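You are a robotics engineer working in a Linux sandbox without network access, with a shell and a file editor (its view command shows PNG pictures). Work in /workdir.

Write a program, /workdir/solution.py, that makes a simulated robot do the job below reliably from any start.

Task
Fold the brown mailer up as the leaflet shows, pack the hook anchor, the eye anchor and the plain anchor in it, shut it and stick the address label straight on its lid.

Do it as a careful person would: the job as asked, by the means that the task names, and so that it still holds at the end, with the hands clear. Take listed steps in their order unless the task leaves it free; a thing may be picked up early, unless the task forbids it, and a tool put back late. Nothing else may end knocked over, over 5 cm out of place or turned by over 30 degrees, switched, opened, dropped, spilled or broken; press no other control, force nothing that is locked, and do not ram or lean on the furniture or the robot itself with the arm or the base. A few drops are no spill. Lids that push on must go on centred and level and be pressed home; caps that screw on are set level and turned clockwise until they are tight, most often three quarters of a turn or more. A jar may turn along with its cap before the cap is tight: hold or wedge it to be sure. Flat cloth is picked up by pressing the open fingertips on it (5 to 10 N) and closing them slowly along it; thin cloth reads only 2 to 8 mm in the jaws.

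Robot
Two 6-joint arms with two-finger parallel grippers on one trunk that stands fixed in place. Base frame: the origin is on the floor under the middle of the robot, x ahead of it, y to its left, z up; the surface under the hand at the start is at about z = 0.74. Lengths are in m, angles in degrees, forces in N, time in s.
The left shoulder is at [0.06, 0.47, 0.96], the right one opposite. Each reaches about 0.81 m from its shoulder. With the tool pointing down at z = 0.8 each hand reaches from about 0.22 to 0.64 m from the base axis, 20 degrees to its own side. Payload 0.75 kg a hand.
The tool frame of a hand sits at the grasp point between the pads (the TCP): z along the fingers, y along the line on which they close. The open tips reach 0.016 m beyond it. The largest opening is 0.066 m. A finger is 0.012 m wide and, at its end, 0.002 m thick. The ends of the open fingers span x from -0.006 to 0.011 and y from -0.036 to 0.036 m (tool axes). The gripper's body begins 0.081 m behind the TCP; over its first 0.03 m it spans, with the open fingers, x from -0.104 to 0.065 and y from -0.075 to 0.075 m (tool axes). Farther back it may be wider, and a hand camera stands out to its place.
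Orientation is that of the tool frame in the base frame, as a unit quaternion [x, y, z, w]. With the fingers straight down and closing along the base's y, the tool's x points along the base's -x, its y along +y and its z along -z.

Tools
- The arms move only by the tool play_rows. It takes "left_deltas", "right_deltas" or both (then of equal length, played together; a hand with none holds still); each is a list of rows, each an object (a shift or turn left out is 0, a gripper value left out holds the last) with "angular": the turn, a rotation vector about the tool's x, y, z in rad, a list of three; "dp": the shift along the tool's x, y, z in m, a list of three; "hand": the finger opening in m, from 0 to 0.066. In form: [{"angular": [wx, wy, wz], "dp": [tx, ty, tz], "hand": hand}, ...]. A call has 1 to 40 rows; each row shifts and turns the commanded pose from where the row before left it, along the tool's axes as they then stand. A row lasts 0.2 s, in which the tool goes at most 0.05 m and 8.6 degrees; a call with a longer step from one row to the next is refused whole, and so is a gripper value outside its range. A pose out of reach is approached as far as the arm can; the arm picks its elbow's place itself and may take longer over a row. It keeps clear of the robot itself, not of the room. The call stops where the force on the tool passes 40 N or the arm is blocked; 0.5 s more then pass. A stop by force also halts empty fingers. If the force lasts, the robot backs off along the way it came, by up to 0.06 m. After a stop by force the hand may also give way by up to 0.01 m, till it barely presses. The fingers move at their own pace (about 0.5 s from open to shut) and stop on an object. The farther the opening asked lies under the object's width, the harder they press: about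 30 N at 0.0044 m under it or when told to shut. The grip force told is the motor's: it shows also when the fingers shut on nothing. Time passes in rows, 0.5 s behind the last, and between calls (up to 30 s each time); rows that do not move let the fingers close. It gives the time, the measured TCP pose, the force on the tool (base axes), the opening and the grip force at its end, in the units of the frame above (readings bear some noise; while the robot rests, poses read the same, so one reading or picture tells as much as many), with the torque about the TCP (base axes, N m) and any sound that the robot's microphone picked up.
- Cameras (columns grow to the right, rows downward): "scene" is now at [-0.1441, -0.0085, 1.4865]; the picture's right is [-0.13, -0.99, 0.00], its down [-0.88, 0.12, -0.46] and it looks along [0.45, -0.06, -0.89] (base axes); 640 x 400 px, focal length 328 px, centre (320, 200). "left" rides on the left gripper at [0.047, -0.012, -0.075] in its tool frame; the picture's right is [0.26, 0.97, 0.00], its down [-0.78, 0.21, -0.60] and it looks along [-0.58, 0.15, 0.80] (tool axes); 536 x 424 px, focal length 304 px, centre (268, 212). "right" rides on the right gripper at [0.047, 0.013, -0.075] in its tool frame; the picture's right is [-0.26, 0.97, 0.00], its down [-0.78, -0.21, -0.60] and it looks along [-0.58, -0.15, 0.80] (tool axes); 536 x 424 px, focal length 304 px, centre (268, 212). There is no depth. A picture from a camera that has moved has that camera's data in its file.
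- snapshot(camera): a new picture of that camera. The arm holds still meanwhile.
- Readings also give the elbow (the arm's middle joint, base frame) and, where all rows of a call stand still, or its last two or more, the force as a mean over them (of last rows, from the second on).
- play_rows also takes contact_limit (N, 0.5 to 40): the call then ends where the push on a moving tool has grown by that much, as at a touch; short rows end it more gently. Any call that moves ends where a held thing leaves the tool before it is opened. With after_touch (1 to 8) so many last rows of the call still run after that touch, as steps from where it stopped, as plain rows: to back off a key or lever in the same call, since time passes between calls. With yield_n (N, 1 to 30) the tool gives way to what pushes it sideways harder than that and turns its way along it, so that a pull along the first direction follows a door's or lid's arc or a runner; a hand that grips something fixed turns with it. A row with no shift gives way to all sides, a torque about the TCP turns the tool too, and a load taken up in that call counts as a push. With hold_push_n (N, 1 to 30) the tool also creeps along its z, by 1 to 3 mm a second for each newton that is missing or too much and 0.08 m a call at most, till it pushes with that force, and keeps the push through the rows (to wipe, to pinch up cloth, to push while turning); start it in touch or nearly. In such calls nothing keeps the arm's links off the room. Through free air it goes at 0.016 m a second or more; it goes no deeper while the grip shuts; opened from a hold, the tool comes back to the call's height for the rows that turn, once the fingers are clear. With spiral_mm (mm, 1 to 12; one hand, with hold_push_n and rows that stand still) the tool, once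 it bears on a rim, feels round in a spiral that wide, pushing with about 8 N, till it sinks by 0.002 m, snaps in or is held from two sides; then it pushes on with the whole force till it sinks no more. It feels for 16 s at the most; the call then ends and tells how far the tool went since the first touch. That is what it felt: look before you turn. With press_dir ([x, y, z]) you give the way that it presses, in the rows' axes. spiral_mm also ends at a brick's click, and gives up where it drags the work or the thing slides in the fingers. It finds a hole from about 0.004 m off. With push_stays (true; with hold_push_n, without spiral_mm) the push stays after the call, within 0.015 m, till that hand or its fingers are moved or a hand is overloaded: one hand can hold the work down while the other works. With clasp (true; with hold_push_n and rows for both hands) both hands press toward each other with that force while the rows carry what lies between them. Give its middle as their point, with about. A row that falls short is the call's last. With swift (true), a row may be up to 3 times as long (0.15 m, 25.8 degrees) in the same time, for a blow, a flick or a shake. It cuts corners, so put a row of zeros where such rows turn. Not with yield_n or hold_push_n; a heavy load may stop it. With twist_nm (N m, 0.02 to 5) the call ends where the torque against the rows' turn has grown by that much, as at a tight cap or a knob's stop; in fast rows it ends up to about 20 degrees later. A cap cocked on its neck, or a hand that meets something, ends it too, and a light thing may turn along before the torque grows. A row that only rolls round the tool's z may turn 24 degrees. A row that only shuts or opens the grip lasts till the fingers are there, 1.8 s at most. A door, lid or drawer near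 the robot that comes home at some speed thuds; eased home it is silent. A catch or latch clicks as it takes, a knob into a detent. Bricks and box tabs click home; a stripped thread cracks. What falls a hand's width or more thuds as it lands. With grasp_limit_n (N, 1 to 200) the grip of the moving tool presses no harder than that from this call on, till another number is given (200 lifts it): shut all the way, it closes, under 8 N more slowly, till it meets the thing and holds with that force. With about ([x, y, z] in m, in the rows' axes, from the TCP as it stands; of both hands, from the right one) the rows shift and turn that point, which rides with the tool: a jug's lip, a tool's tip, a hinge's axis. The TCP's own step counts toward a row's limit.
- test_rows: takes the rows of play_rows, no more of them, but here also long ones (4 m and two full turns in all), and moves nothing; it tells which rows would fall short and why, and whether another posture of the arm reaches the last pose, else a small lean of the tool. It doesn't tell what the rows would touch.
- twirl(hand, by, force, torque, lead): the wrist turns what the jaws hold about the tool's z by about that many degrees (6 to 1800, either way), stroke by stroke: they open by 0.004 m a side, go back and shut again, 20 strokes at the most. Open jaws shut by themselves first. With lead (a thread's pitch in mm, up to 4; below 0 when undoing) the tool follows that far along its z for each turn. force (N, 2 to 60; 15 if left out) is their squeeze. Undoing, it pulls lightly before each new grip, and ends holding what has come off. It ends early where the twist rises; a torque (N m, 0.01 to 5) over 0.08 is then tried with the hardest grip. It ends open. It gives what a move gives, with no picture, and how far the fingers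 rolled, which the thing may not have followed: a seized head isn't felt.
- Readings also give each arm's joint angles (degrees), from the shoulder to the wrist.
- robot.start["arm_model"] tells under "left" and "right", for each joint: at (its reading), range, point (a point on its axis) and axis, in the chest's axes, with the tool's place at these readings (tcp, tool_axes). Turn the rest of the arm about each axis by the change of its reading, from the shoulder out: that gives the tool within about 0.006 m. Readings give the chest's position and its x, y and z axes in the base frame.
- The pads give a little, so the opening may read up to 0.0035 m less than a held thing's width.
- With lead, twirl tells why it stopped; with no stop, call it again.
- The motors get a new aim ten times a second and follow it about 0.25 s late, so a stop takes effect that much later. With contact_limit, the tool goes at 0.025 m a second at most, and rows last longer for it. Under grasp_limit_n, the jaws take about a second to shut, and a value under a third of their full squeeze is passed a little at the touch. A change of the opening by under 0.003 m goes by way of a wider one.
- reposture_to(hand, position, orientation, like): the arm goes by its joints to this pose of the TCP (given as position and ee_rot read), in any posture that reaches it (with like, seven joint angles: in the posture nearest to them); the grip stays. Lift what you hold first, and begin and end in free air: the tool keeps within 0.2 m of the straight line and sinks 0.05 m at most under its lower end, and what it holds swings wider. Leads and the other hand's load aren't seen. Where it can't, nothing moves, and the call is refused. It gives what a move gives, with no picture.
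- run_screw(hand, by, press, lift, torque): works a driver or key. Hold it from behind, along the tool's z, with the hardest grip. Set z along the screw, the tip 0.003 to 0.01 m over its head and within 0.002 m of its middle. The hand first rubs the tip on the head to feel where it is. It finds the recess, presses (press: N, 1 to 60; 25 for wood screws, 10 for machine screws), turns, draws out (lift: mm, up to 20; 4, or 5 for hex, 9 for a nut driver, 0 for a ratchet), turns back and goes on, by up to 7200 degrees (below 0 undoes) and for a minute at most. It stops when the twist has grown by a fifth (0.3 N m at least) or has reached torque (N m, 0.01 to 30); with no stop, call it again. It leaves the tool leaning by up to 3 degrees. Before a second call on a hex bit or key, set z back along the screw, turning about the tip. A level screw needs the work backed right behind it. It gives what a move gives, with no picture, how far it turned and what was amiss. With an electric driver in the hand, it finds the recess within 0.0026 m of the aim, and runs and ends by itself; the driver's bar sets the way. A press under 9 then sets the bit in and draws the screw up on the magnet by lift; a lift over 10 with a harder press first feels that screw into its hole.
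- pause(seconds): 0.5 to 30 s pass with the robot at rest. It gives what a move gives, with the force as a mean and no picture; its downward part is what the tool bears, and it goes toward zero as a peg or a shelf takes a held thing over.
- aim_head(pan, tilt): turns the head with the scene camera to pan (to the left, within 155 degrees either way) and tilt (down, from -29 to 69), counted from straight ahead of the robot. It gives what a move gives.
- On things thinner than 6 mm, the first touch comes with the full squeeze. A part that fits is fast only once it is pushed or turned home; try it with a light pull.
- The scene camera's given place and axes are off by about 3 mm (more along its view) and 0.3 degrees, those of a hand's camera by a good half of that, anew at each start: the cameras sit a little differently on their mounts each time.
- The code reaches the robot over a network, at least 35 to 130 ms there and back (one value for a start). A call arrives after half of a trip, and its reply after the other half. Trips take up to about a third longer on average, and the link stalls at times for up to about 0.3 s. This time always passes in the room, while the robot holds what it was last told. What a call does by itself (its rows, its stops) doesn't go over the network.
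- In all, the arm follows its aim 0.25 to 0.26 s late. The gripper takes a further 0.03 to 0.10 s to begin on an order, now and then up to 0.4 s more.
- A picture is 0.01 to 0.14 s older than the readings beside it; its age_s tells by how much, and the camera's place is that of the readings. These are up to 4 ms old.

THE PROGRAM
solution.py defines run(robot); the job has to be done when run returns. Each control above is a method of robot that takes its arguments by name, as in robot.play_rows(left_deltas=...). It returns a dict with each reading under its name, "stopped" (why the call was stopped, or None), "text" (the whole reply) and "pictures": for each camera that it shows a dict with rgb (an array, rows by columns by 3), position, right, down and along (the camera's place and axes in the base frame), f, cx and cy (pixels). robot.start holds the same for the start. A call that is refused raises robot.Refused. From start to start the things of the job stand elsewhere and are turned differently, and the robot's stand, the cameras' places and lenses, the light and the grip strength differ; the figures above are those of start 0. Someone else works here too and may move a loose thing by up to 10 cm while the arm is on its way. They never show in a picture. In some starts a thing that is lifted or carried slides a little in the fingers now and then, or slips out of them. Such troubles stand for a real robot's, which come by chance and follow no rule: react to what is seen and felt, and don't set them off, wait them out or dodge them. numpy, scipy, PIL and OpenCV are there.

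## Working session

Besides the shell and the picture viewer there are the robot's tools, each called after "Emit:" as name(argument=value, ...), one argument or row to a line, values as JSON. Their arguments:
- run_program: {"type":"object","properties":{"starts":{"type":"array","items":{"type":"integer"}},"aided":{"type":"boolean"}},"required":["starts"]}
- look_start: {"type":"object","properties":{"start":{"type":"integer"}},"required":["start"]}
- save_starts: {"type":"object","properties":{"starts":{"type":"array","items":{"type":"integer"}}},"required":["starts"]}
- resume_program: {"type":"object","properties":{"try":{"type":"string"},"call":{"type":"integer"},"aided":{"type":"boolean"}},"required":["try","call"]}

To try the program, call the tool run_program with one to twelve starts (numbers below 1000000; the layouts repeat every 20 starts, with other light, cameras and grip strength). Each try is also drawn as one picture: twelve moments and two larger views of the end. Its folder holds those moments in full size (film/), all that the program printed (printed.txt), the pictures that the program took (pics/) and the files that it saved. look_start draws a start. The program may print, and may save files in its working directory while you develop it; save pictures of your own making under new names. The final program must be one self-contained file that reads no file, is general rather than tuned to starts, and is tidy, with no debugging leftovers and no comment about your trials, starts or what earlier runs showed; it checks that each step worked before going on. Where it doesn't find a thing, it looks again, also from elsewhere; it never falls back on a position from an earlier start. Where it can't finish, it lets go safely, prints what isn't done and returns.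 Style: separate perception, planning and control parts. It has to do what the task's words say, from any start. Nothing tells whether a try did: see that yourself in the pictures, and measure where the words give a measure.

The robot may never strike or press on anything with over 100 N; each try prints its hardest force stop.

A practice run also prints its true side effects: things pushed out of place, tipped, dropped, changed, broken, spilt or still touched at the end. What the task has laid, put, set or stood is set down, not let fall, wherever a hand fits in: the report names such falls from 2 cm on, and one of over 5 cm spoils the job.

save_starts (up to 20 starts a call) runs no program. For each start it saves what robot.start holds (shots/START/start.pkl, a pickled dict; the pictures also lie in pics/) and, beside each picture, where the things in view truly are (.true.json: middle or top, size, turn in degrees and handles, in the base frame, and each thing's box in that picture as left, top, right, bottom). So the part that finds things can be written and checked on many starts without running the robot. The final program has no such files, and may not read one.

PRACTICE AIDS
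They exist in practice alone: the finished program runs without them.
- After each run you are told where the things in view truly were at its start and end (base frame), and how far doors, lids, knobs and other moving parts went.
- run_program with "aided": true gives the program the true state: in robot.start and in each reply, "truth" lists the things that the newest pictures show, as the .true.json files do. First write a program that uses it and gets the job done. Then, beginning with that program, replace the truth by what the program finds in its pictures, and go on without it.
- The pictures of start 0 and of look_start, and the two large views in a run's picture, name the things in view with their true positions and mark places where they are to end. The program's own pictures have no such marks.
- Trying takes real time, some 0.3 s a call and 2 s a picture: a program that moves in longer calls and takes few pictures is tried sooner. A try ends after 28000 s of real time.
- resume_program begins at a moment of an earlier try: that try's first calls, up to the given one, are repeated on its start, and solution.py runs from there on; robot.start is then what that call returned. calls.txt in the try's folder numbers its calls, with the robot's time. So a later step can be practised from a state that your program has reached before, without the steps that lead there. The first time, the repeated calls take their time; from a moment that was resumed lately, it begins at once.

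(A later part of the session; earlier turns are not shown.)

```bash
cd /workdir; cat src/c_control.py src/d_hands.py src/b_watch.py
```

```text
# ======================================================================================
# Control
# ======================================================================================

JOINT_LAG = vec(0.40, 0.60, 0.58, 0.25, 0.2, 0.4)       # degrees lost to friction
JOINT_LEAD = vec(0, -0.8, -0.45, 0, 0, 0)               # degrees that make up for the usual sag


class Arm:
    """What is known of one arm; makes the rows that bring it to true poses."""

    def __init__(self, side, reading):
        self.side, self.name = side, HAND[side]
        self.offsets = np.zeros(6)      # true joint angles less the read ones
        self.bias = JOINT_LEAD          # commanded joint angles less the read ones, at rest
        self.update(reading)
        self.gap = min(self.width, OPEN)
        self.resync()
        self.unsure = False             # whether its command is only guessed

    def update(self, reading):
        name = self.name
        self.read = Pose(1000 * vec(*reading[name + '_position']),
                         Rotation.from_quat(reading[name + '_ee_rot']).as_matrix())
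        self.width = 1000 * reading[name + '_width']
        self.felt = vec(*reading[name + '_ft_force'])
        q = np.delete(reading[name + '_joint angles'], 2)
        J = jacobian(self.side, q) * np.pi / 180
        self.q = q + np.linalg.pinv(J) @ (self.read(TIP) - forward(self.side, q).p)

    def aim(self, q):
        """The command under which the joints come to rest at these readings."""
        return forward(self.side, q + self.bias) @ Pose(-TIP, np.eye(3))

    def resync(self):
        """After a stop, the arm has sagged from the pose that it took as its command."""
        self.command = self.aim(self.q)
        self.goal, self.q_goal = self.pose, self.q
        self.slack, self.force, self.unsure = np.zeros(6), np.zeros(3), True

    def is_off(self, shift, spin):
        """Whether the hand rests more than so many mm or degrees from its goal."""
        error = self.goal.inv @ self.pose
        return np.linalg.norm(error.p) > shift or np.degrees(np.linalg.norm(rotvec(error.R))) > spin

    def calibrate(self, offsets):
        self.offsets = offsets
        self.goal = forward(self.side, self.q_goal + offsets)

    @property
    def pose(self):
        return forward(self.side, self.q + self.offsets)

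    def row_to(self, goal, gap, force):
        q = inverse(self.side, goal, self.q_goal)
        if not allowed(q):
            raise Failed(f'a pose is out of the {self.name} arm\'s reach')
        q = q - self.offsets
        self.slack = np.clip(self.slack + (q - self.q_goal) / 0.08, -1, 1)
        if force.any() and np.allclose(q, self.q_goal):
            self.slack *= 0.3
        command = self.aim(q + JOINT_LAG * self.slack + give(self.side, q, force))
        step = self.command.inv @ command
        shift, spin = at_most(step.p, 49), at_most(rotvec(step.R), np.radians(8.5))
        self.command = self.command @ Pose(shift, from_rotvec(spin))
        self.goal, self.q_goal, self.gap, self.force = goal, q, gap, force
        return {'dp': (shift / 1000).tolist(), 'angular': spin.tolist(), 'hand': float(np.clip(gap / 1000, 0, 0.066))}

    def learn(self):
        """Leads the joints by what they still lack, and takes up their friction that way."""
        if not self.force.any():
            lack = self.q_goal - self.q
            self.bias = np.clip(self.bias + 0.7 * np.clip(lack, -2, 2), -4, 4)
            self.slack = np.where(np.abs(lack) > 0.2 * JOINT_LAG, np.sign(lack), self.slack)


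class Arms:
    """Moves the hands along way points given in a frame of choice."""

    SPEED, TURN_RATE, FORCE_RATE, MOST_ROWS = 35.0, 6.5, 6.0, 40
    LEAST_GAP_CHANGE = 3.2

    def __init__(self, robot):
        self.robot = robot
        self.arm = {side: Arm(side, robot.start) for side in HAND}
        self.frame = WORLD
        self.clicks = 0

    def at(self, side):
        """Where the fingertips are, by the readings."""
        return self.frame.inv @ self.arm[side].pose

    def goal(self, side):
        return self.frame.inv @ self.arm[side].goal

    def take(self, reply):
        for arm in self.arm.values():
            arm.update(reply)
        self.clicks += reply['text'].count('click')
        return reply

    def wait(self, seconds):
        self.take(self.robot.pause(seconds=seconds))

    def spelled_out(self, side, ways, count):
        """`count` way points with nothing left out, in the base frame."""
        arm, frame = self.arm[side], self.frame
        path = [Way(*arm.goal, arm.gap, None, arm.force)]
        for way in (list(ways) + [Way()] * count)[:count]:
            last = path[-1]
            path.append(Way(last.p if way.p is None else frame(way.p),
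                            last.R if way.R is None else frame.R @ way.R,
                            last.gap if way.gap is None else way.gap, way.speed or self.SPEED,
                            last.force if way.force is None else frame.R @ way.force))
        return path[1:]

    def rows(self, legs):
        """The rows that bring each hand to its next way point, all in the same time."""
        starts, count = {}, 1
        for side, way in legs.items():
            arm = self.arm[side]
            spin = rotvec(arm.goal.R.T @ way.R)
            starts[side] = arm.goal, spin, arm.gap, arm.force
            count = max(count, np.linalg.norm(way.p - arm.goal.p) / way.speed,
                        np.degrees(np.linalg.norm(spin)) / self.TURN_RATE,
                        np.linalg.norm(way.force - arm.force) / self.FORCE_RATE)
        rows = []
        for share in steps(0, 1, 1 / (count - 1e-6)):
            rows.append({})
            for side, (pose, spin, gap, force) in starts.items():
                way = legs[side]
                goal = Pose(pose.p + share * (way.p - pose.p), pose.R @ from_rotvec(share * spin))
                jumps = max(abs(way.gap - gap) // self.LEAST_GAP_CHANGE, 1)
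                rows[-1][side] = self.arm[side].row_to(
                    goal, gap + round(share * jumps) / jumps * (way.gap - gap),
                    force + share * (way.force - force))
        return rows

    def send(self, legs, **options):
        """Plays the legs. Gives None, or why they were stopped and in which leg.

        A row that falls short ends a call; the rows after it follow in the next."""
        before = {side: copy(arm) for side, arm in self.arm.items()}
        try:
            rows = [(index, row) for index, leg in enumerate(legs) for row in self.rows(leg)]
        except Failed:
            self.arm = before
            raise
        while rows:
            batch = rows[:self.MOST_ROWS]
            deltas = {HAND[side] + '_deltas': [row[side] for _, row in batch] for side in legs[0]}
            reply = self.take(self.robot.play_rows(**deltas, **options))
            if reply['stopped']:
                number = re.search(r'row (\d+)', reply['stopped'])
                index, row = batch[min(int(number[1]) if number else 1, len(batch)) - 1]
                for side, arm in self.arm.items():
                    arm.resync()
                    arm.gap = 1000 * row[side]['hand'] if side in row else arm.gap
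                return reply['stopped'], index
            short = re.search(r'as far as the arm can: row (\d+)', reply['text'])
            for side in legs[0]:
                self.arm[side].unsure |= bool(short)
            rows = rows[int(short[1]) if short else len(batch):]
        return None

    def home_in(self, ways):
        """Brings hands in free air to their way points, where they have fallen short of them."""
        def astray():
            return {side: way._replace(speed=12) for side, way in ways.items() if self.arm[side].is_off(12, 4)}

        for _ in range(2):
            legs = astray()
            for side in legs:
                self.arm[side].resync()
            if legs and self.send([legs]):
                return False
        for side in ways:
            self.arm[side].learn()
        return not astray()

    def play(self, paths, learn=False, carrying=False, **options):
        """Plays way points for one or both hands together. Tells whether all were played.

        Card that slides out from between the fingers stops a call; that is played on."""
        count = max(map(len, paths.values()))
        pressing = [side for side, arm in self.arm.items() if arm.force.any()]
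        full = {side: self.spelled_out(side, paths.get(side, ()), count)
                for side in {*paths, *pressing}}
        sides, first = list(paths), 0
        for _ in range(8):
            stop = self.send([{side: full[side][i] for side in sides} for i in range(first, count)],
                             **options)
            if stop is None:
                return not learn or self.home_in({side: full[side][-1] for side in paths})
            if carrying or 'left the tool' not in stop[0]:
                break
            sides, first = list(full), first + stop[1]
        return False

    def move(self, side, *ways, **options):
        return self.play({side: ways}, **options)

    def reposture(self, side, q):
        """Goes by the joints to these true joint angles."""
        arm = self.arm[side]
        tcp = forward(side, q - arm.offsets) @ Pose(-TIP, np.eye(3))
        self.take(self.robot.reposture_to(
            hand=arm.name, position=(tcp.p / 1000).tolist(),
            orientation=Rotation.from_matrix(tcp.R).as_quat().tolist(),
            like=np.insert(q - arm.offsets, 2, 0).tolist()))
        arm.bias = JOINT_LEAD
        arm.resync()
        arm.command, arm.unsure = tcp, False

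    def turn_over(self, side, q):
        """Goes to these joint angles at once, or in two swings if one would be too wide."""
        try:
            self.reposture(side, q)
        except self.robot.Refused:
            halfway = (self.arm[side].q + q) / 2
            halfway[4] = np.copysign(max(abs(halfway[4]), 15), halfway[4])
            self.reposture(side, halfway)
            self.reposture(side, q)

    def can_go(self, side, *poses, wrist=None):
        """Whether a hand can go straight through poses, ending with this bend of the wrist."""
        arm = self.arm[side]
        q = follow(side, arm.q_goal + arm.offsets, [arm.goal] + [self.frame @ pose for pose in poses])
        return q is not None and wrist in (None, np.sign(q[4]))


class Hands:
    """Plays plans, with a look at the mailer before the fingers come close."""

    def __init__(self, arms, eyes):
        self.arms, self.eyes = arms, eyes
        self.keeping = set()        # hands that grip something which they must not drop
        self.holding = set()        # hands that hold the card down

    def play(self, part, *plans, **options):
        """Plays one part of the plans together."""
        options.setdefault('learn', part in ('hover', 'near'))
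        if part == 'work':
            self.eyes.belief.doubt(3, 1.2)
        require(self.arms.play({plan.side: getattr(plan, part) for plan in plans}, **options),
                'a hand was stopped on its way')

    def swing_points(self, side):
        """Places in free air beside the mailer, where a wrist may turn over."""
        x, y, _ = self.eyes.belief.place.p
        return [self.arms.frame.inv(vec(x + dx, y + side * dy, TABLE + height))
                for height in (180, 230) for dy in (240, 300, 190) for dx in (-10, -60, -110, 40)]

    def prepare(self, plan):
        """Brings an arm into a posture from which it can go straight to a plan's start."""
        arms, side, first = self.arms, plan.side, poses_of(plan)[0]
        if arms.can_go(side, first, wrist=plan.wrist):
            return
        points = self.swing_points(side)
        nearer = [(1 - share) * points[0] + share * first.p + 50 * Z for share in (0.5, 0.75, 1)]
        entries = [arms.frame @ Pose(p, first.R) for p in points + nearer]
        entry = next((pose for pose in entries if reachable(
            side, plan.wrist, [pose, arms.frame @ first], JOINT_MARGIN - 3)), None)
        require(entry, f'the {HAND[side]} arm cannot reach its work')
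        now = arms.goal(side)
        if np.linalg.norm(now.p - points[0]) > 30 and side * (now.p - points[0]) @ V < 30:
            out = next((p for p in points if arms.can_go(side, Pose(p, now.R))), None)
            require(out is not None and arms.move(side, Way(out)), f'the {HAND[side]} arm is stuck')
        arms.turn_over(side, postures(side, entry)[plan.wrist])

    def hover(self, *plans, **options):
        for plan in plans:
            self.prepare(plan)
        self.play('hover', *plans, **options)

    def look(self, *plans):
        for plan in plans:
            self.eyes.look(plan.side)

    def approach(self, *plans):
        self.hover(*plans)
        self.look(*plans)
        self.play('near', *plans)

    def work(self, *plans):
        self.approach(*plans)
        self.play('work', *plans)

    def angle(self, name):
        """A crease's angle; where it is not known, it is looked at from elsewhere."""
        belief, side = self.eyes.belief, RIGHT if isinstance(name, str) else name[-1]
        for plan in plan_inspections(side):
            if belief.doubts[name] >= SURE and within_reach(plan, belief.place):
                self.arms.frame = belief.place
                self.hover(plan)
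                self.look(plan)
        require(belief.doubts[name] < SURE, 'a panel of the mailer is not to be seen')
        return belief.angles[name]

    def holds(self, side, least, most=OPEN):
        return least < self.arms.arm[side].width < most

    def let_go(self):
        """Backs both hands out of the work; one that holds the card down goes last."""
        arms = self.arms
        arms.frame = WORLD
        for side in sorted(set(HAND) - self.keeping, key=lambda side: side in self.holding):
            pose = arms.arm[side].pose
            if pose.p[2] < TABLE + 240:
                gap = 0 if side in self.holding else min(arms.arm[side].width + 24, OPEN)
                arms.move(side, Way(gap=gap, force=0 * Z), Way(), grasp_limit_n=200)
                for back, up in ((40, 5), (40, 70)):
                    if arms.can_go(side, Pose(backed(pose, back) + up * Z, pose.R)):
                        arms.move(side, Way(backed(pose, back) + up * Z, speed=15))
        self.holding.clear()

    def hold(self, plan, looking=True):
        """Holds the card down until `release`."""
        self.hover(plan)
        if looking:
            self.look(plan)
        self.holding.add(plan.side)
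        self.play('near', plan)
        self.play('work', plan)

    def release(self, plan):
        self.play('leave', plan)
        self.holding.remove(plan.side)

    def park(self):
        self.arms.frame = WORLD
        free = [side for side in HAND if side not in self.keeping]
        self.hover(*map(plan_park, free), learn=False)
        for side, arm in self.arms.arm.items():
            if arm.unsure and side in free:
                self.arms.reposture(side, arm.q_goal + arm.offsets)


# ======================================================================================
# Perception: taking the pictures
# ======================================================================================

CAMERAS = {**HAND, SCENE: 'scene'}
GAZES = ((0, 58), (20, 52), (-20, 52), (0, 45))     # the head's pan and tilt


class Eyes:
    """Takes the pictures, and keeps up to date what is known of the things and the arms."""

    def __init__(self, arms):
        self.arms, self.belief = arms, Belief()
        self.tray = self.feeder = self.gaze = None
        self.has_mailer = False
        self.wood = {}      # the table's hue in each camera that has been used

    def picture(self, side):
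        """A new view, and the reading from which its camera's true pose follows."""
        reply = self.arms.robot.snapshot(camera=CAMERAS[side])
        view = View(reply['pictures'][CAMERAS[side]], self.wood.get(side))
        is_first, self.wood[side] = side not in self.wood, view.wood
        if side == SCENE:
            view.cover_plate()
            return view, view.pose
        if is_first:
            self.belief.mount[side] = measure_mount(view, side)
        view.cover_fingers(self.belief.mount[side], self.arms.arm[side].width)
        return view, self.arms.arm[side].q

    def view(self, side):
        """A new view with its camera's true pose."""
        view, reading = self.picture(side)
        view.pose = self.belief.camera(side, reading)
        return view

    def look(self, side, *guesses):
        """Finds the mailer about where it is believed to be, folded by the best of the guesses."""
        view, reading = self.picture(side)
        self.belief.weigh(view, side, reading, guesses)
        for doubt in (0, 10, 20):
            self.belief.doubt(doubt, doubt / 2.5)
            if self.belief.see(view, side, reading):
                break
        else:
            raise Failed('the mailer does not look as expected')
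        for hand, arm in self.arms.arm.items():
            arm.calibrate(self.belief.offsets(hand))
        self.arms.frame = self.belief.place

    def gazes(self):
        """Turns the head to one gaze after the other."""
        for gaze in GAZES:
            if gaze != self.gaze:
                self.arms.take(self.arms.robot.aim_head(pan=gaze[0], tilt=gaze[1]))
                self.gaze = gaze
            yield gaze

    def survey(self):
        """Finds the mailer, the tray and the feeder anew with the scene camera."""
        mailer, tray, feeder = False, None, None
        for _ in self.gazes():
            view, reading = self.picture(SCENE)
            if self.has_mailer:
                mailer = mailer or self.belief.search(view, self.belief.place, 130, 40)
            else:
                mailer = mailer or self.belief.search(view, on_table(370, -20), 180, 180)
            view.pose = self.belief.camera(SCENE, reading)
            tray, feeder = tray or find_tray(view), feeder or find_feeder(view)
            self.tray, self.feeder = tray or self.tray, feeder or self.feeder
            if mailer and self.tray and self.feeder:
                self.has_mailer, self.arms.frame = True, self.belief.place
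                return
        raise Failed('the mailer, the tray or the label is not to be seen')

    def obstacles(self):
        return [self.tray, Block(self.tray.pose, self.tray.half - 25, 36),
                Block(self.feeder @ planar(31, 0), vec(71, 60), FEEDER_TOP + 2)]

    def mailer_block(self):
        return Block(self.belief.place, vec(62, 104), 60)

    def anchor(self, anchor):
        """Finds an anchor with the scene camera: in the tray, or else on the table."""
        rim, table = self.tray.pose @ planar(0, 0, 0, TRAY_RIM), on_table(400, -200, 0, 9)
        for _ in self.gazes():
            view = self.view(SCENE)
            score, pose = find_anchor(view, anchor, rim, 100, [self.mailer_block()])
            if score > 0.28:
                return pose @ anchor.cradled
            score, pose = find_anchor(view, anchor, table, 200, [self.mailer_block(), self.tray])
            if score > 0.28:
                return pose
        raise Failed(f'the {anchor.name} anchor is not to be seen')

    def anchor_near(self, anchor, expected):
        """Finds an anchor with the right hand's camera, near a pose and at its height."""
        view = self.view(RIGHT)
        score, pose = find_anchor(view, anchor, expected, 100, [self.mailer_block()])
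        require(score > 0.45, 'the anchor is not where it was')
        return Pose(view.cast(view.project(pose.p), expected.p[2]),
                    turn(Z, pose.yaw - expected.yaw) @ expected.R)
```

```bash
cd /workdir; grep -n "TUCK\b\|CAGE_GAP\|CAGE_RADIUS\|^def " src/c_plan.py; sed -n '/^def plan_steady/,/^def plan_peel/p' src/c_plan.py; cat /tmp/g2.py; cat /tmp/ed1.py
```

```text
19:def still(rows):
23:def backed(pose, distance):
28:def outward(side, tilt, roll, azimuth=0):
34:def astride(side, tilt, pitch=0):
39:def plan_park(side):
44:def plan_views(side):
52:def plan_inspections(side):
58:def plan_hold(side, u, v, tilt, closing=-V, height=CARD, force=18):
68:def plan_side_hold(side):
73:def plan_nip(side, u, edge, angle, closing, tilt):
88:def plan_ear_nip(end):
92:def plan_side_nip(side):
107:def ear_grip(end, wall, ear, slant):
113:def plan_ear_scoop(end, bend=12):
129:def plan_ear_pinch(end, wall, ear):
136:def plan_wall(end, start=15):
147:def plan_ear(end, side):
168:def plan_ear_view(side):
172:def plan_erect(side):
187:def finger_way(side, v, z, R, gap, speed=None, inner=False):
192:def plan_side_scoop(side):
208:def plan_side_roll(side, outer=39, top=0, inner=15):
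238:def plan_side_lock(side, force):
248:def plan_seat(side):
256:def plan_carry(side, path):
265:def plan_drag(side, press, path):
275:def plan_pick(R, height, along=0):
289:def plan_put(anchor, closing, head):
301:def plan_put_back(pick):
308:def plan_peek():
314:def lid_angles(tilt, wings=0, flap=0):
321:def plan_wing_bend(side, tilt):
337:def plan_flap(tilt):
353:def plan_wing_squeeze(side, tilt):
372:TUCK = 117                      # how far the flap is bent in to pass inside the front wall
373:CAGE_GAP, CAGE_RADIUS = 50, 36  # the fingers' gap meanwhile, and one's place from the crease
376:def plan_steady():
381:def over_lid(pitch):
386:def cage(tilt, flap):
389:    point = folded('flap', lid_angles(tilt, 0, flap))(vec(FLAP_U + CAGE_RADIUS, -15, 0))
390:    return Way(point - R[:, 1] * (CAGE_GAP / 2 + 1), R, CAGE_GAP, 5)
393:def on_lid(tilt, pitch=0, gap=OPEN):
399:def plan_lower(tilt, flap):
405:                [start, *bend, cage(48, TUCK - 3), cage(54, TUCK)])
408:def plan_tuck():
410:    return Plan(RIGHT, 1, [cage(54, TUCK)], [],
411:                [cage(62, TUCK), cage(68, TUCK - 5), cage(71.5, TUCK - 8), on_lid(75, 8, CAGE_GAP)])
414:def plan_press():
427:def dipping(angle):
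432:def plan_peel():
440:def plan_unpeel():
447:def plan_show():
453:def plan_lay(held):
465:def dab(u, force):
470:def lifted(u):
474:def placed(ways, site):
478:def plan_tack():
485:def plan_smooth(site):
502:def stations(plan):
512:def poses_of(plan, frame=WORLD):
516:def reachable(side, wrist, poses, margin=JOINT_MARGIN):
521:def within_reach(plan, frame, slack=0):
533:def swept(plans):
538:def card_points(angles):
544:def clearance(points, obstacles):
548:def choose_site(here, wish, angles, plans, obstacles, tolerance):
579:def choose_route(start, goal, angles, obstacles):
599:def choose_presses(route, obstacles):
622:def choose_packing(anchor, place, height, mailer, angles):
def plan_steady():
    """Holds the mailer by its left wall, clear of the lid's way."""
    return plan_hold(LEFT, -15, 92.5, 38, V, LID_TOP, 12)


def over_lid(pitch):
    """A hand that closes along the lid, and leans toward the front by pitch."""
    return turn(V, -pitch) @ tool(lean(-V, 18), -U)


def cage(tilt, flap):
    """One fingertip leads the flap; the other keeps just behind the lid."""
    R = over_lid(np.interp(tilt, (25, 42, 62, 68), (-4, 4, 21, 25)))
    point = folded('flap', lid_angles(tilt, 0, flap))(vec(FLAP_U + CAGE_RADIUS, -15, 0))
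    return Way(point - R[:, 1] * (CAGE_GAP / 2 + 1), R, CAGE_GAP, 5)


def on_lid(tilt, pitch=0, gap=OPEN):
    """The rear fingertip lies on the lid."""
    point = folded('lid', lid_angles(tilt))(vec(FLAP_U - 42, -15, 0))
    return Way(point + over_lid(pitch)[:, 1] * (gap / 2 + 1), over_lid(pitch), gap, 4)


def plan_lower(tilt, flap):
    """Swings the lid most of the way down, and bends the flap in meanwhile."""
    start, *bend = [cage(np.interp(angle, (flap, 106), (tilt, 42)), angle)
                    for angle in (flap, *steps(flap, 106, 10))]
    return Plan(RIGHT, 1, [Way(vec(50, -150, 225), over_lid(0), OPEN)],
                [start._replace(p=backed(start, 20), speed=25)],
                [start, *bend, cage(48, TUCK - 3), cage(54, TUCK)])


def plan_tuck():
    """Leads the flap of the lowered lid in behind the front wall."""
    return Plan(RIGHT, 1, [cage(54, TUCK)], [],
                [cage(62, TUCK), cage(68, TUCK - 5), cage(71.5, TUCK - 8), on_lid(75, 8, CAGE_GAP)])


def plan_press():
    """Presses the tucked lid home."""
    end = on_lid(90)
    return Plan(RIGHT, 1, [Way(vec(-20, -190, 150), end.R, OPEN)], [Way(end.p + 45 * Z)],
                [on_lid(77), on_lid(83), end, Way(force=-10 * Z), Way()],
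                [LET_UP, Way(end.p + 15 * Z, speed=4), Way(end.p + 50 * Z), Way(vec(-20, -190, 150))])


LABEL_SPOT = planar(0, -20)
LABEL_DIP, LABEL_AHEAD = 37, 27     # how a peeled label hangs, and its middle from the fingertips
SHOWN = vec(-14, -20, 125)          # where the fingertips hold it to be looked at


def dipping(angle):
    """A hand that points along x and down, and closes from above and below."""
    return tool(sin(angle) * Z - cos(angle) * U, -Z)


def plan_peel():
import numpy as np; np.set_printoptions(precision=1,suppress=True)
exec(''.join(open(f'/workdir/src/{n}.py').read() for n in 'a_geom b_percept b_things b_watch c_plan'.split()))
from scipy.optimize import brentq
def state(w,du=0,dz=0,B=91):
    f=w.p+w.R[:,1]*-22.5+vec(du,0,dz); r=w.p+w.R[:,1]*22.5+vec(du,0,dz)
    if f[0]>r[0]: f,r=r,f
    L=brentq(lambda L: folded('lid',{'back':B,'lid':L}).inv(r)[2],-40,100)
    T=brentq(lambda T: folded('flap',{'back':B,'lid':L,'flap':T}).inv(f)[2],20,160)
    P=folded('flap',{'back':B,'lid':L,'flap':T}); R=P.inv(f)[0]-FLAP_U
    al=np.degrees(np.arccos(P.R[:,0]@(f-r)/45))
    return L,T,R,al,P(vec(FLAP_U+52,0,0))[[0,2]]
def mk(pt):
    def cage(tilt,flap):
        R=over_lid(np.interp(tilt,*pt)); point=folded('flap',lid_angles(tilt,0,flap))(vec(FLAP_U+CAGE_RADIUS,-15,0))
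        return Way(point-R[:,1]*23.5,R,45,5)
    return cage
for pt in (((25,42,62,68),(-4,4,21,25)),((25,42,62,68),(-6,2,21,25))):
    print(pt); c=mk(pt)
    for t,fl in [(np.interp(a,(61,106),(-5,42)),a) for a in (79,88,97,106)]+[(48,114),(54,117),(62,117),(68,112),(71.5,109)]:
        print('%3.0f %3.0f'%(t,fl),' | '.join('L%3.0f T%3.0f R%2.0f a%2.0f %s'%state(c(t,fl),*d) for d in ((0,3),(5,3),(-4,0,87))))
import re
def sub(f,a,b,n=1):
    p=f'/workdir/src/{f}.py'; s=open(p).read()
    assert s.count(a)==n,(f,a[:60],s.count(a))
    open(p,'w').write(s.replace(a,b))
def between(f,a,b,new):
    p=f'/workdir/src/{f}.py'; s=open(p).read()
    i=s.index(a); j=s.index(b,i) if b else len(s)
    open(p,'w').write(s[:i]+new+s[j:])
```

```bash
cd /workdir; sed -n '/^class Belief/,$p' src/b_percept.py; cat dev/rv.py; ls runs | grep 071; ls runs/071_start459 | head -30; ls runs/071_start459 | wc -l
```

```text
class Belief:
    """A Kalman filter over both arms' joint offsets, the mailer's place (x, y, z, yaw) and
    the error of the scene camera's pose; and the angles of the mailer's creases."""

    OFFSETS = {LEFT: slice(0, 6), RIGHT: slice(6, 12), SCENE: slice(16, 22)}

    def __init__(self):
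        self.x = np.r_[np.zeros(14), TABLE, np.zeros(7)]
        self.P = np.diag(np.r_[[0.6, 0.6, 0.6, 2.5, 2, 3] * 2, 0, 0, 2, 0, 3, 3, 5, [0.3] * 3] ** 2)
        self.mount = {side: nominal_mount(side) for side in HAND}
        self.angles = dict.fromkeys(NAMES, 0.0)
        self.doubts = dict.fromkeys(NAMES, 0.0)

    def offsets(self, side):
        return self.x[self.OFFSETS[side]].copy()

    @staticmethod
    def place_of(x):
        return Pose(x[12:15].copy(), turn(Z, x[15]))

    @property
    def place(self):
        return self.place_of(self.x)

    def put(self, pose, shift, spin):
        """The mailer is about at this pose, give or take so many mm and degrees."""
        self.x[[12, 13, 15]] = pose.p[0], pose.p[1], pose.yaw
        self.P[[12, 13, 15], [12, 13, 15]] += vec(shift, shift, spin) ** 2

    def doubt(self, shift, spin):
        self.put(self.place, shift, spin)

    def camera(self, side, reading, x=None):
        """A camera's true pose, from its arm's joint angles or the scene camera's read pose."""
        offsets = (self.x if x is None else x)[self.OFFSETS[side]]
        if side == SCENE:
            return nudged(reading, offsets)
        return forward(side, reading + offsets) @ self.mount[side]

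    def expect(self, name, angle, doubt):
        """A crease is about at this angle; with a doubt of UNKNOWN it may be anywhere."""
        self.angles[name], self.doubts[name] = angle, doubt

    def known(self):
        """The panels whose places are known."""
        return [name for name in NAMES if all(self.doubts[n] < UNKNOWN for n in lineage(name))]

    def weigh(self, view, side, reading, guesses):
        """Expects that one of several lists of creases which fits a picture best."""
        def merit(creases):
            for crease in creases:
                self.expect(*crease)
            return self.fit(view, side, reading)[0].merit

        for crease in max(guesses, key=merit, default=()):
            self.expect(*crease)

    def see(self, view, side, reading):
        """Takes in a picture; tells whether the mailer is found in it.

        A crease that is not where it was expected is looked for at all angles."""
        for name, doubt in self.doubts.items():
            self.doubts[name] = doubt and max(doubt, CREEP)
        fit, accept = self.fit(view, side, reading)
        belied = [name for name in self.known() if self.doubts[name] >= SURE and name not in TOPS
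                  and (not found(fit) or belies(fit, name))]
        if belied:
            self.doubts.update(dict.fromkeys(belied, UNKNOWN))
            fit, accept = self.fit(view, side, reading)
        if not found(fit):
            return False
        accept()
        seen, before = self.camera(side, reading).inv @ self.place, self.known()
        for name in NAMES if side != SCENE else ():
            if self.doubts[name] == UNKNOWN and PANELS[name].parent in self.known():
                angle = scan(view, seen, self.angles, name)
                if angle is not None:
                    self.expect(name, angle, SURE)
        if self.known() != before:
            self.fit(view, side, reading)[1]()
        return True

    def fit(self, view, side, reading):
        """The mailer's fit to a picture, and a function that takes it into the belief."""
        loose = [name for name in self.known() if self.doubts[name]]
        P = self.P.copy()
        if side != SCENE:
            joints = np.arange(len(P))[self.OFFSETS[side]]
            P[joints, joints] += vec(0.05, 0.06, 0.06, 0.15, 0.12, 0.15) ** 2
        seen = self.camera(side, reading).inv @ self.place

        def nudge(x):
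            change = seen.inv @ self.camera(side, reading, x).inv @ self.place_of(x)
            return np.r_[change.p, np.degrees(rotvec(change.R))]

        H = slope(nudge, self.x)
        prior = np.diag(np.r_[np.zeros(6), [self.doubts[name] for name in loose]] ** 2)
        prior[:6, :6] = H @ P @ H.T + np.diag([0.1] * 3 + [0.01] * 3)
        fit = track(view, seen, self.angles, prior, loose, self.known())

        def accept():
            gain = P @ H.T @ np.linalg.inv(prior[:6, :6])
            after = np.linalg.inv(np.linalg.inv(prior) + fit.information)
            self.x = self.x + gain @ fit.x[:6]
            self.P = P - gain @ (prior - after)[:6, :6] @ gain.T
            for name, change, variance in zip(loose, fit.x[6:], np.diag(after)[6:]):
                self.expect(name, self.angles[name] + change, np.sqrt(variance))

        return fit, accept

    def search(self, view, around, reach, spin):
        """Looks for the mailer at a pose and all around it, in the scene camera's picture."""
        def settled(place, favour=0):
            prior = np.diag(vec(6, 6, 2, 0.3, 0.3, 3) ** 2)
            fit = track(view, view.pose.inv @ place, self.angles, prior, panels=self.known())
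            place = nudged(place, fit.x)
            return fit.merit + 25 * shade(view, place, self.angles) + favour, fit, place

        reading, view.pose = view.pose, self.camera(SCENE, view.pose)
        options = [settled(around, 4)]
        if options[0][1].score < 0.76:
            options += map(settled, sweep(view, around, self.angles, reach, spin, self.known()))
        _, fit, place = max(options, key=lambda option: option[0])
        view.pose = reading
        if not found(fit):
            return False
        self.put(place, 8, 3)
        return self.see(view, SCENE, reading)
# tools for looking at a run of the Job
exec(open('/workdir/dev/lay.py').read()); [exec(open(f'/workdir/src/{f}.py').read(),globals()) for f in ('b_watch','d_hands','e_job')]
_z=open('/workdir/src/z_dev.py').read(); exec(_z[_z.index('SH='):_z.index('def plain')])
def rdir(run): return glob.glob(f'/workdir/runs/{run}*')[0]
def ld(run,name): return unpack(pickle.load(open(f'{rdir(run)}/{name}.pkl','rb')))
def toview(d,wood=(0.4,0)): return View({**d['pic'],'rgb':cv2.imdecode(d['pic']['rgb'],-1)},wood)
def getlook(run,n):
    d=ld(run,f'v{n}'); B=Belief(); B.__dict__.update(d['belief']); return toview(d),B,d
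071_start440
071_start443
071_start445
071_start449
071_start451
071_start452
071_start453
071_start454
071_start455
071_start457
071_start458
071_start459
calls.txt
f260.pkl
f262.pkl
f274.pkl
f281.pkl
f283.pkl
f297.pkl
f304.pkl
f306.pkl
f320.pkl
film.png
printed.txt
solution.py
st0.pkl
st12.pkl
st125.pkl
st164.pkl
st203.pkl
st235.pkl
st254.pkl
st275.pkl
st298.pkl
st321.pkl
st334.pkl
st343.pkl
st355.pkl
st378.pkl
st419.pkl
st44.pkl
st81.pkl
128
```

```bash
cd /workdir; cat src/z_dev.py; cat pr.sh
```

```text
# ---------------------------------------------------------------- development harness
import pickle, glob, sys, time, traceback
np.set_printoptions(precision=1,suppress=True,linewidth=200)
SH={'front wall':('F','front'),'back wall':('B','back'),'lid':('Lid','lid'),'tuck flap':('T','flap'),'left front ear':('lfe',('ear',-1,1)),'right front ear':('rfe',('ear',-1,-1)),'left back ear':('lbe',('ear',1,1)),'right back ear':('rbe',('ear',1,-1)),'left outer wall':('Lo',('outer',1)),'right outer wall':('Ro',('outer',-1)),'left wall top':('Lt',('top',1)),'right wall top':('Rt',('top',-1)),'left inner wall':('Li',('inner',1)),'right inner wall':('Ri',('inner',-1)),'left lid wing':('lw',('wing',1)),'right lid wing':('rw',('wing',-1))}
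VERBOSE=()
class Spy:
    def __init__(s,robot,n=0):
        s.r=robot; s.start=robot.start; s.n=n; s.Refused=robot.Refused; s.T={}; s.seen=set(); s.note(robot.start); s.last=robot.start
    def note(s,r):
        if 'truth' in r:
            s.seen={t['name'] for t in r['truth']}
            for t in r['truth']: s.T[t['name']]=t
    def __getattr__(s,k):
        f=getattr(s.r,k)
        def g(**a):
            try: r=f(**a)
            except s.Refused as e: print('  !! refused',k,str(e)[:300]); raise
            s.n+=1; s.note(r); s.pic=r['pictures'][a['camera']] if k=='snapshot' else None; s.last=r if 'clock' in r else s.last
            x=[l for l in r['text'].split('\n') if any(w in l for w in('short','sound','click','thud','heard'))]
            if k!='snapshot' and 'job' in LAST:
                o=f'{s.n} {k} t={s.last["clock"]:.0f}'
                for side in HAND:
                    arm=copy(LAST['job'].arms.arm[side]); arm.update(s.last); c=inverse(side,arm.command@Pose(TIP,np.eye(3)),arm.q); fr=LAST['job'].arms.frame
                    o+=f"\n   {arm.name[0]} {fr.inv(arm.pose.p)} e{fr.R.T@(arm.pose.p-arm.goal.p)} F{fr.R.T@arm.felt} w{arm.width:.1f} q{arm.q.round()} c-q{None if c is None else c-arm.q} b{arm.bias}"
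                o+='\n   '+truths(s,NAMES)+''.join(f" | {k_[:5]} {np.round(1000*vec(*t['centre']))} {t.get('yaw')} {t.get('tilt') or ''}" for k_,t in s.T.items() if k_ in s.seen and k_ in('brown mailer','orange sample tray','label feeder','address label','hook anchor','eye anchor','plain anchor'))
                open('trace.txt','a').write(o+'\n')
            if VERBOSE and k!='snapshot':
                print('     >',s.n,k,[l[:200] for l in r['text'].split('\n') if not re.match(r'(left|right)_|chest|head|clock',l)])
                for side in VERBOSE:
                    arm=LAST['job'].arms.arm[side]; arm.update(r); c=postures(side,arm.command@Pose(TIP,np.eye(3)))[np.sign(arm.q[4])]
                    print('       q',arm.q,'cmd-q',wrap(c-arm.q),'bias',arm.bias,'off',arm.offsets,'j3',r[arm.name+'_joint angles'][2])
            if r['stopped'] or x: print('  !!',s.n,(r['stopped'] or '')[:130],[l[:150] for l in x if l not in (r['stopped'] or '')])
            return r
        return g
    def box(s):
        t=s.T['brown mailer']; return on_table(1000*t['centre'][0],1000*t['centre'][1],t['yaw']+90)
CLASSES={c.__name__:c for c in (Arm,Arms,Eyes,Hands,Belief,Job,Pose,Block)}
def pack(x):
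    if isinstance(x,(Pose,Block)): return {'@nt':type(x).__name__,'v':[pack(v) for v in x]}
    if isinstance(x,dict): return {k:pack(v) for k,v in x.items()}
    if isinstance(x,list): return [pack(v) for v in x]
    if isinstance(x,(Arm,Belief)): return {'@ob':type(x).__name__,'v':pack(x.__dict__)}
    return x
def unpack(x):
    if isinstance(x,dict) and '@nt' in x: return CLASSES[x['@nt']](*map(unpack,x['v']))
    if isinstance(x,dict) and '@ob' in x: o=object.__new__(CLASSES[x['@ob']]); o.__dict__=unpack(x['v']); return o
    if isinstance(x,dict): return {k:unpack(v) for k,v in x.items()}
    if isinstance(x,list): return [unpack(v) for v in x]
    return x
def plain(o): return pack({k:v for k,v in o.__dict__.items() if not isinstance(v,(Spy,Arms,Eyes,Hands,Belief))})
def save(job,index):
    s=job.arms.robot
    pickle.dump(dict(arms=plain(job.arms),eyes=plain(job.eyes),job=plain(job),belief=pack(job.belief.__dict__),T=s.T,index=index),open(f'st{s.n}.pkl','wb'))
def load(robot,run_,n):
    d=pickle.load(open(glob.glob(f'/workdir/runs/{run_}*/st{n}.pkl')[0],'rb')); job=Job(Spy(robot,n)); job.arms.robot.T={**d['T'],**job.arms.robot.T}
    for k,o in (('arms',job.arms),('eyes',job.eyes),('job',job),('belief',job.belief)): o.__dict__.update(unpack(d[k]))
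    return job,d['index']
def report(B,s,before=None):
    o=''
    if 'brown mailer' in s.seen:
        t=s.box(); e=t.inv@B.place; o+=f' err({e.p[0]:.1f},{e.p[1]:.1f},{e.p[2]:.1f},{e.yaw:.1f}) at({t.p[0]:.0f},{t.p[1]:.0f},{wrap(t.yaw):.0f})'
        if s.T['brown mailer']['tilt']: o+=f" TILT{s.T['brown mailer']['tilt']}"
    for k,(v,key) in SH.items():
        if 'brown mailer '+k in s.seen:
            t=s.T['brown mailer '+k]['now']; b=B.angles[key]
            if abs(t-b)>4 or (before is not None and before[key]>4.5) or (key=='back' and t>1 and before is not None and LAST.get('B')!=round(t) and not LAST.update(B=round(t))): o+=f" {v}{b:.0f}/{t:.0f}"+('?' if B.doubts[key]>5 else '')
        elif B.doubts[key]>=5 or (before is not None and before[key]>4.5): o+=f" {v}{B.angles[key]:.0f}"+('?' if B.doubts[key]>5 else '')
    return o
def squeeze(p): return {**p,'rgb':cv2.imencode('.png',np.asarray(p['rgb']))[1]}
LAST={}
_track=track
def track(*a,**k):
    LAST['fit']=f=_track(*a,**k); return f
def logged(name):
    f=getattr(Belief,name)
    def g(self,view,*a):
        s=LAST['spy']; before=dict(self.doubts); state=pack(dict(self.__dict__)); t=time.process_time(); LAST['depth']=LAST.get('depth',0)+1
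        state=pickle.loads(pickle.dumps(state))
        try: ok=f(self,view,*a)
        finally: LAST['depth']-=1
        if not LAST['depth']:
            fit=LAST['fit']; who='search' if name=='search' else CAMERAS[a[0]]
            pickle.dump(dict(pic=squeeze(s.pic),belief=state,args=pack(list(a)),T=s.T,seen=s.seen,kind=name,gap=LAST['job'].arms.arm[a[0]].width if name=='see' and a[0] else 0),open(f'v{s.n}.pkl','wb'))
            print(f"{s.n} {who} {'ok' if ok else 'NO'} {fit.score:.2f}/{fit.pieces}"+report(self,s,before)+(f' {time.process_time()-t:.0f}s' if name=='search' else ''))
        return ok
    setattr(Belief,name,g)
logged('see'); logged('search')
_play=Hands.play
def truths(s,keys):
    o=''
    for k,(v,key) in SH.items():
        if key in keys and 'brown mailer '+k in s.T: o+=f" {v}={s.T['brown mailer '+k]['now']:.0f}"+('' if 'brown mailer '+k in s.seen else '~')
    return o
SPLIT={}
def play(self,part,*plans,**k):
    caller=sys._getframe(1); key=(caller.f_code.co_name,part,len(getattr(plans[0],part)))
    if key in SPLIT and not k.pop('piece',0):
        cuts=[0,*SPLIT[key],key[2]]
        for a,b in zip(cuts,cuts[1:]): play(self,part,*[p._replace(**{part:getattr(p,part)[a:b]}) for p in plans],**k)
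        return
    try: _play(self,part,*plans,**k)
    finally:
        if part in LOGPARTS:
            A=self.arms; fr=sys._getframe(1); names=[]
            while fr and fr.f_code.co_name not in('attempt','counted'): names.append(f'{fr.f_code.co_name}:{fr.f_lineno}'); fr=fr.f_back
            o=f'{A.robot.n}   {part} {names[-1] if names else ""}'
            for p in plans:
                side=p.side; x=A.at(side).p; e=x-A.goal(side).p; F=A.frame.R.T@A.arm[side].felt
                o+=f" {HAND[side][0]}({x[0]:.0f},{x[1]:.0f},{x[2]:.0f}) e({e[0]:.1f},{e[1]:.1f},{e[2]:.1f}) F({F[0]:.0f},{F[1]:.0f},{F[2]:.0f}) w{A.arm[side].width:.1f}"
            if 'shut_lid' in o and part=='hover': o+=truths(A.robot,['lid','flap','front','back']); print(o)
            if part=='work':
                o+=truths(A.robot,[n for n,d in self.eyes.belief.doubts.items() if d==UNKNOWN]+['flap','front']*('shut_lid' in o))
                if 'brown mailer' in A.robot.seen:
                    e=A.frame.inv@A.robot.box(); t=A.robot.T['brown mailer']['tilt']
                    if t or SPLIT: o+=f' box({e.p[0]:.0f},{e.p[1]:.0f},{e.yaw:.0f}) tilt{t}'
            if part=='work' or max(np.linalg.norm(A.at(p.side).p-A.goal(p.side).p) for p in plans)>(4 if part=='near' else 12): print(o)
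Hands.play=play; LOGPARTS=('work','near','hover','leave')
_resync=Arm.resync
def resync(self):
    if sys._getframe(1).f_code.co_name=='home_in': e=self.goal.inv@self.pose; print(f'  ~~ {LAST["spy"].n} {self.name} off',e.p,np.degrees(rotvec(e.R)))
    _resync(self)
Arm.resync=resync
def spy_on(name,truth):
    f=globals()[name]
    def g(view,*a,**k):
        r=f(view,*a,**k); s=LAST['spy']; score,pose=r if name=='find_anchor' else (0,r)
        if name!='find_feeder' or a:
            pickle.dump(dict(pic=squeeze(s.pic),pose=pack(view.pose),args=pack([tuple(x)[:1] if isinstance(x,Anchor) else x for x in a]),T=s.T,kind=name),open(f'f{s.n}.pkl','wb'))
        t=truth(s,a); o=''
        if pose is not None and t is not None: e=t.inv@pose; o=f'err({e.p[0]:.1f},{e.p[1]:.1f},{e.p[2]:.1f},{e.yaw:.1f})'
        if name!='find_feeder' or a or pose is None or (t is not None and np.linalg.norm(e.p)>8): print(f'{s.n} {name} {score:.2f}',None if pose is None else pose.p.round(),o)
        return r
    globals()[name]=g
def t_anchor(s,a):
    if a[0].name+' anchor' not in s.seen: return None
    t=s.T[a[0].name+' anchor']; d=vec(cos(t['yaw']),sin(t['yaw']),0); return Pose(1000*vec(*t['centre'])+(GRIP-a[0].length/2)*d,turn(Z,t['yaw']))
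def t_label(s,a,old=False):
    if 'address label' not in s.seen and not old: return None
    t=s.T['address label']; return Pose(1000*vec(*t['centre']),turn(Z,t['yaw']+90))
spy_on('find_anchor',t_anchor); spy_on('find_feeder',t_label); spy_on('find_label',t_label)
_inside=Job.lies_inside
def lies_inside(self,anchor):
    r=_inside(self,anchor); s=self.arms.robot; t=s.T.get(anchor.name+' anchor')
    if t and 'brown mailer' in s.T:
        p=s.box().inv(1000*vec(*t['centre'])); true=(np.abs(p[:2])<(60,90)).all(); print('   inside',r,true,p.round(),round(wrap(t['yaw']-s.box().yaw)))
    return r
Job.lies_inside=lies_inside
_onlid=Job.label_on_lid
def label_on_lid(self):
    r=_onlid(self); s=self.arms.robot
    if 'address label' in s.T: e=s.box().inv@t_label(s,None,True); print('   on lid',r and (r.p.round(),round(r.yaw,1)),'true',e.p.round(),round(e.yaw,1),s.T['address label'])
    return r
Job.label_on_lid=label_on_lid
def peek(s,what):
    if 'truth' not in s.start: return
    s.snapshot(camera='scene'); print(f'{s.n}   peek {what}'+truths(s,['front','back','lid',('ear',1,-1),('ear',-1,-1)]))
_lock=Job.lock_side
def lock_side(self,side,roll):
    _lock(self,side,roll); print('   clicks',self.arms.clicks)
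Job.lock_side=lock_side
def run(robot):
    job,first=load(robot,*RESUME) if RESUME else (Job(Spy(robot)),0)
    LAST['job']=job; s=LAST['spy']=job.arms.robot; steps_=job.steps(); summary=[]
    for index in range(first,len(steps_)):
        name,step=steps_[index]
        if UNTIL and UNTIL in name: break
        save(job,index); print(f'## {s.n} {name} t={s.last["clock"]:.0f}'); count=[0]
        def counted(): count[0]+=1; step()
        try: ok=job.attempt(name,counted)
        except Exception: traceback.print_exc(file=sys.stdout); ok=False
        if count[0]!=1 or not ok: summary.append(f'{name} x{count[0]}'+('' if ok else ' FAILED'))
        if not ok: break
    else: index+=1
    save(job,index)
    job.withdraw()
    print('\n'*3+' '*2200); print('END',s.n,f'step {index}/{len(steps_)} t={s.last["clock"]:.0f}',summary)
MISS=False
_tuck=Job.tuck_flap
def tuck_flap(self):
    global TUCK
    keep=TUCK
    if MISS and not LAST.get('tucked') and int(self.arms.robot.start['left_position'][0]*1e4+.5)%2: TUCK=85; print('   forced miss')
    LAST['tucked']=True
    try: _tuck(self)
    finally: TUCK=keep
Job.tuck_flap=tuck_flap
#!/bin/bash
# pr.sh run [grep pattern]
for d in /workdir/runs/$1*; do echo "=== $d"; grep -v '^ *$' $d/printed.txt | grep -E "${2:-.}" | cut -c1-${3:-200}; done
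```

```bash
cd /workdir; ./pr.sh 071_start459 . 220 | sed -n '/## 355/,$p' | head -90; ls runs/071_start459/v3[5-9]* runs/071_start459/v4*
```

```text
## 355 shut the lid t=969
357 search ok 0.80/84 err(-4.1,-3.6,1.4,-1.2) at(401,-23,0) Lt86/94 lw104/98 1s
358   hover shut_lid:2423 l(-15,95,150) e(0.0,2.4,-1.1) F(-8,6,2) w65.9 F=87 B=86 Lid=-1 T=61
359 left ok 0.63/129 err(-4.7,-4.2,1.4,-0.9) at(401,-23,0) Lt86/94 Li94/86
361   work shut_lid:2423 l(-16,94,62) e(-0.6,1.7,0.8) F(-1,-2,13) w0.0 F=87 T=61 box(5,4,1) tilt1
362   hover shut_lid:2425 r(47,-150,225) e(-3.1,0.2,0.3) F(-10,-7,-3) w65.9 F=87 B=86 Lid=-1 T=61
363 right ok 0.78/97 err(-6.3,-3.4,1.3,-0.9) at(401,-22,0) Lt86/94 Li94/86
  ~~ 365 right off [ -3.9 -16.   -8.4] [ 2.  -1.5  0.3]
  ~~ 366 right off [ -4.2 -11.8  -7.6] [ 1.6 -1.2  0.5]
367   work shut_lid:2425 r(-7,-13,105) e(6.9,2.1,10.3) F(14,11,21) w55.2 F=87~ Lid=30 T=107 box(1,2,-1) tilt0
Trying to shut the lid: a hand was stopped on its way.
374   hover park:2050 l(327,419,999) e(-3.4,-0.9,-0.5) F(2,-2,-3) w65.9 r(310,-413,995) e(-20.1,7.3,-5.2) F(0,0,-6) w65.8
376 search ok 0.79/53 err(-3.2,-5.3,1.3,-1.1) at(368,-30,-16) Lid-2? 4s
377   hover shut_lid:2422 r(-2,-176,140) e(-1.6,-0.5,-0.1) F(-3,-7,2) w65.8 F=87 B=91 Lid=18 T=64
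378 right ok 0.63/96 err(-3.3,-4.9,1.2,-0.9) at(368,-30,-16) B87/91 Lid93/18
## 378 stick the label on t=1019
380 search ok 0.75/64 err(-6.9,-4.9,1.2,-0.5) at(368,-30,-16) T90/64 rw90/98 4s
383 left NO 0.14/106 err(-22.4,5.5,1.2,4.5) at(379,-46,-21) Lid90/17 T90/72 Lt86/94 Li94/86 lw90/98 rw90/98
383 left NO 0.45/96 err(-22.4,5.5,1.2,4.5) at(379,-46,-21) Lid90/17 T90/72 Lt86/94 Li94/86 lw90/98 rw90/98
383 left NO 0.46/96 err(-22.4,5.5,1.2,4.5) at(379,-46,-21) Lid90/17 T90/72 Lt86/94 Li94/86 lw90/98 rw90/98
Trying to stick the label on: the mailer does not look as expected.
393 search ok 0.73/61 err(-7.1,-6.4,1.2,-1.5) at(381,-47,-22) T90/64 rw90/98 5s
396 left NO 0.38/104 err(-8.7,-5.1,1.2,-0.5) at(382,-49,-23) Lid90/14 T90/84 Lt86/94 Li94/86 lw90/98 rw90/98
396 left NO 0.38/104 err(-8.7,-5.1,1.2,-0.5) at(382,-49,-23) Lid90/14 T90/84 Lt86/94 Li94/86 lw90/98 rw90/98
396 left NO 0.38/104 err(-8.7,-5.1,1.2,-0.5) at(382,-49,-23) Lid90/14 T90/84 Lt86/94 Li94/86 lw90/98 rw90/98
Trying to stick the label on: the mailer does not look as expected.
406 search ok 0.74/60 err(-3.8,-5.9,1.2,-0.7) at(382,-49,-23) Lid90/16 T90/64 rw90/98 5s
409 left NO 0.20/105 err(-24.0,-6.6,1.2,8.3) at(400,-60,-32) Lid90/16 T90/74 Lt86/94 lw90/98 rw90/98
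409 left NO 0.38/96 err(-24.0,-6.6,1.2,8.3) at(400,-60,-32) Lid90/16 T90/74 Lt86/94 lw90/98 rw90/98
409 left NO 0.23/101 err(-24.0,-6.6,1.2,8.3) at(400,-60,-32) Lid90/16 T90/74 Lt86/94 lw90/98 rw90/98
Trying to stick the label on: the mailer does not look as expected.
419 search ok 0.73/60 err(-5.1,-6.9,1.2,-0.7) at(403,-62,-34) T90/64 rw90/98 5s
Trying to stick the label on: the left arm cannot reach its work.
END 420 step 15/19 t=1139 ['shut the lid x2', 'stick the label on x4 FAILED']
runs/071_start459/v350.pkl
runs/071_start459/v354.pkl
runs/071_start459/v355.pkl
runs/071_start459/v357.pkl
runs/071_start459/v359.pkl
runs/071_start459/v36.pkl
runs/071_start459/v363.pkl
runs/071_start459/v376.pkl
runs/071_start459/v378.pkl
runs/071_start459/v380.pkl
runs/071_start459/v383.pkl
runs/071_start459/v393.pkl
runs/071_start459/v396.pkl
runs/071_start459/v406.pkl
runs/071_start459/v409.pkl
runs/071_start459/v419.pkl
runs/071_start459/v44.pkl
runs/071_start459/v46.pkl
runs/071_start459/v48.pkl
```

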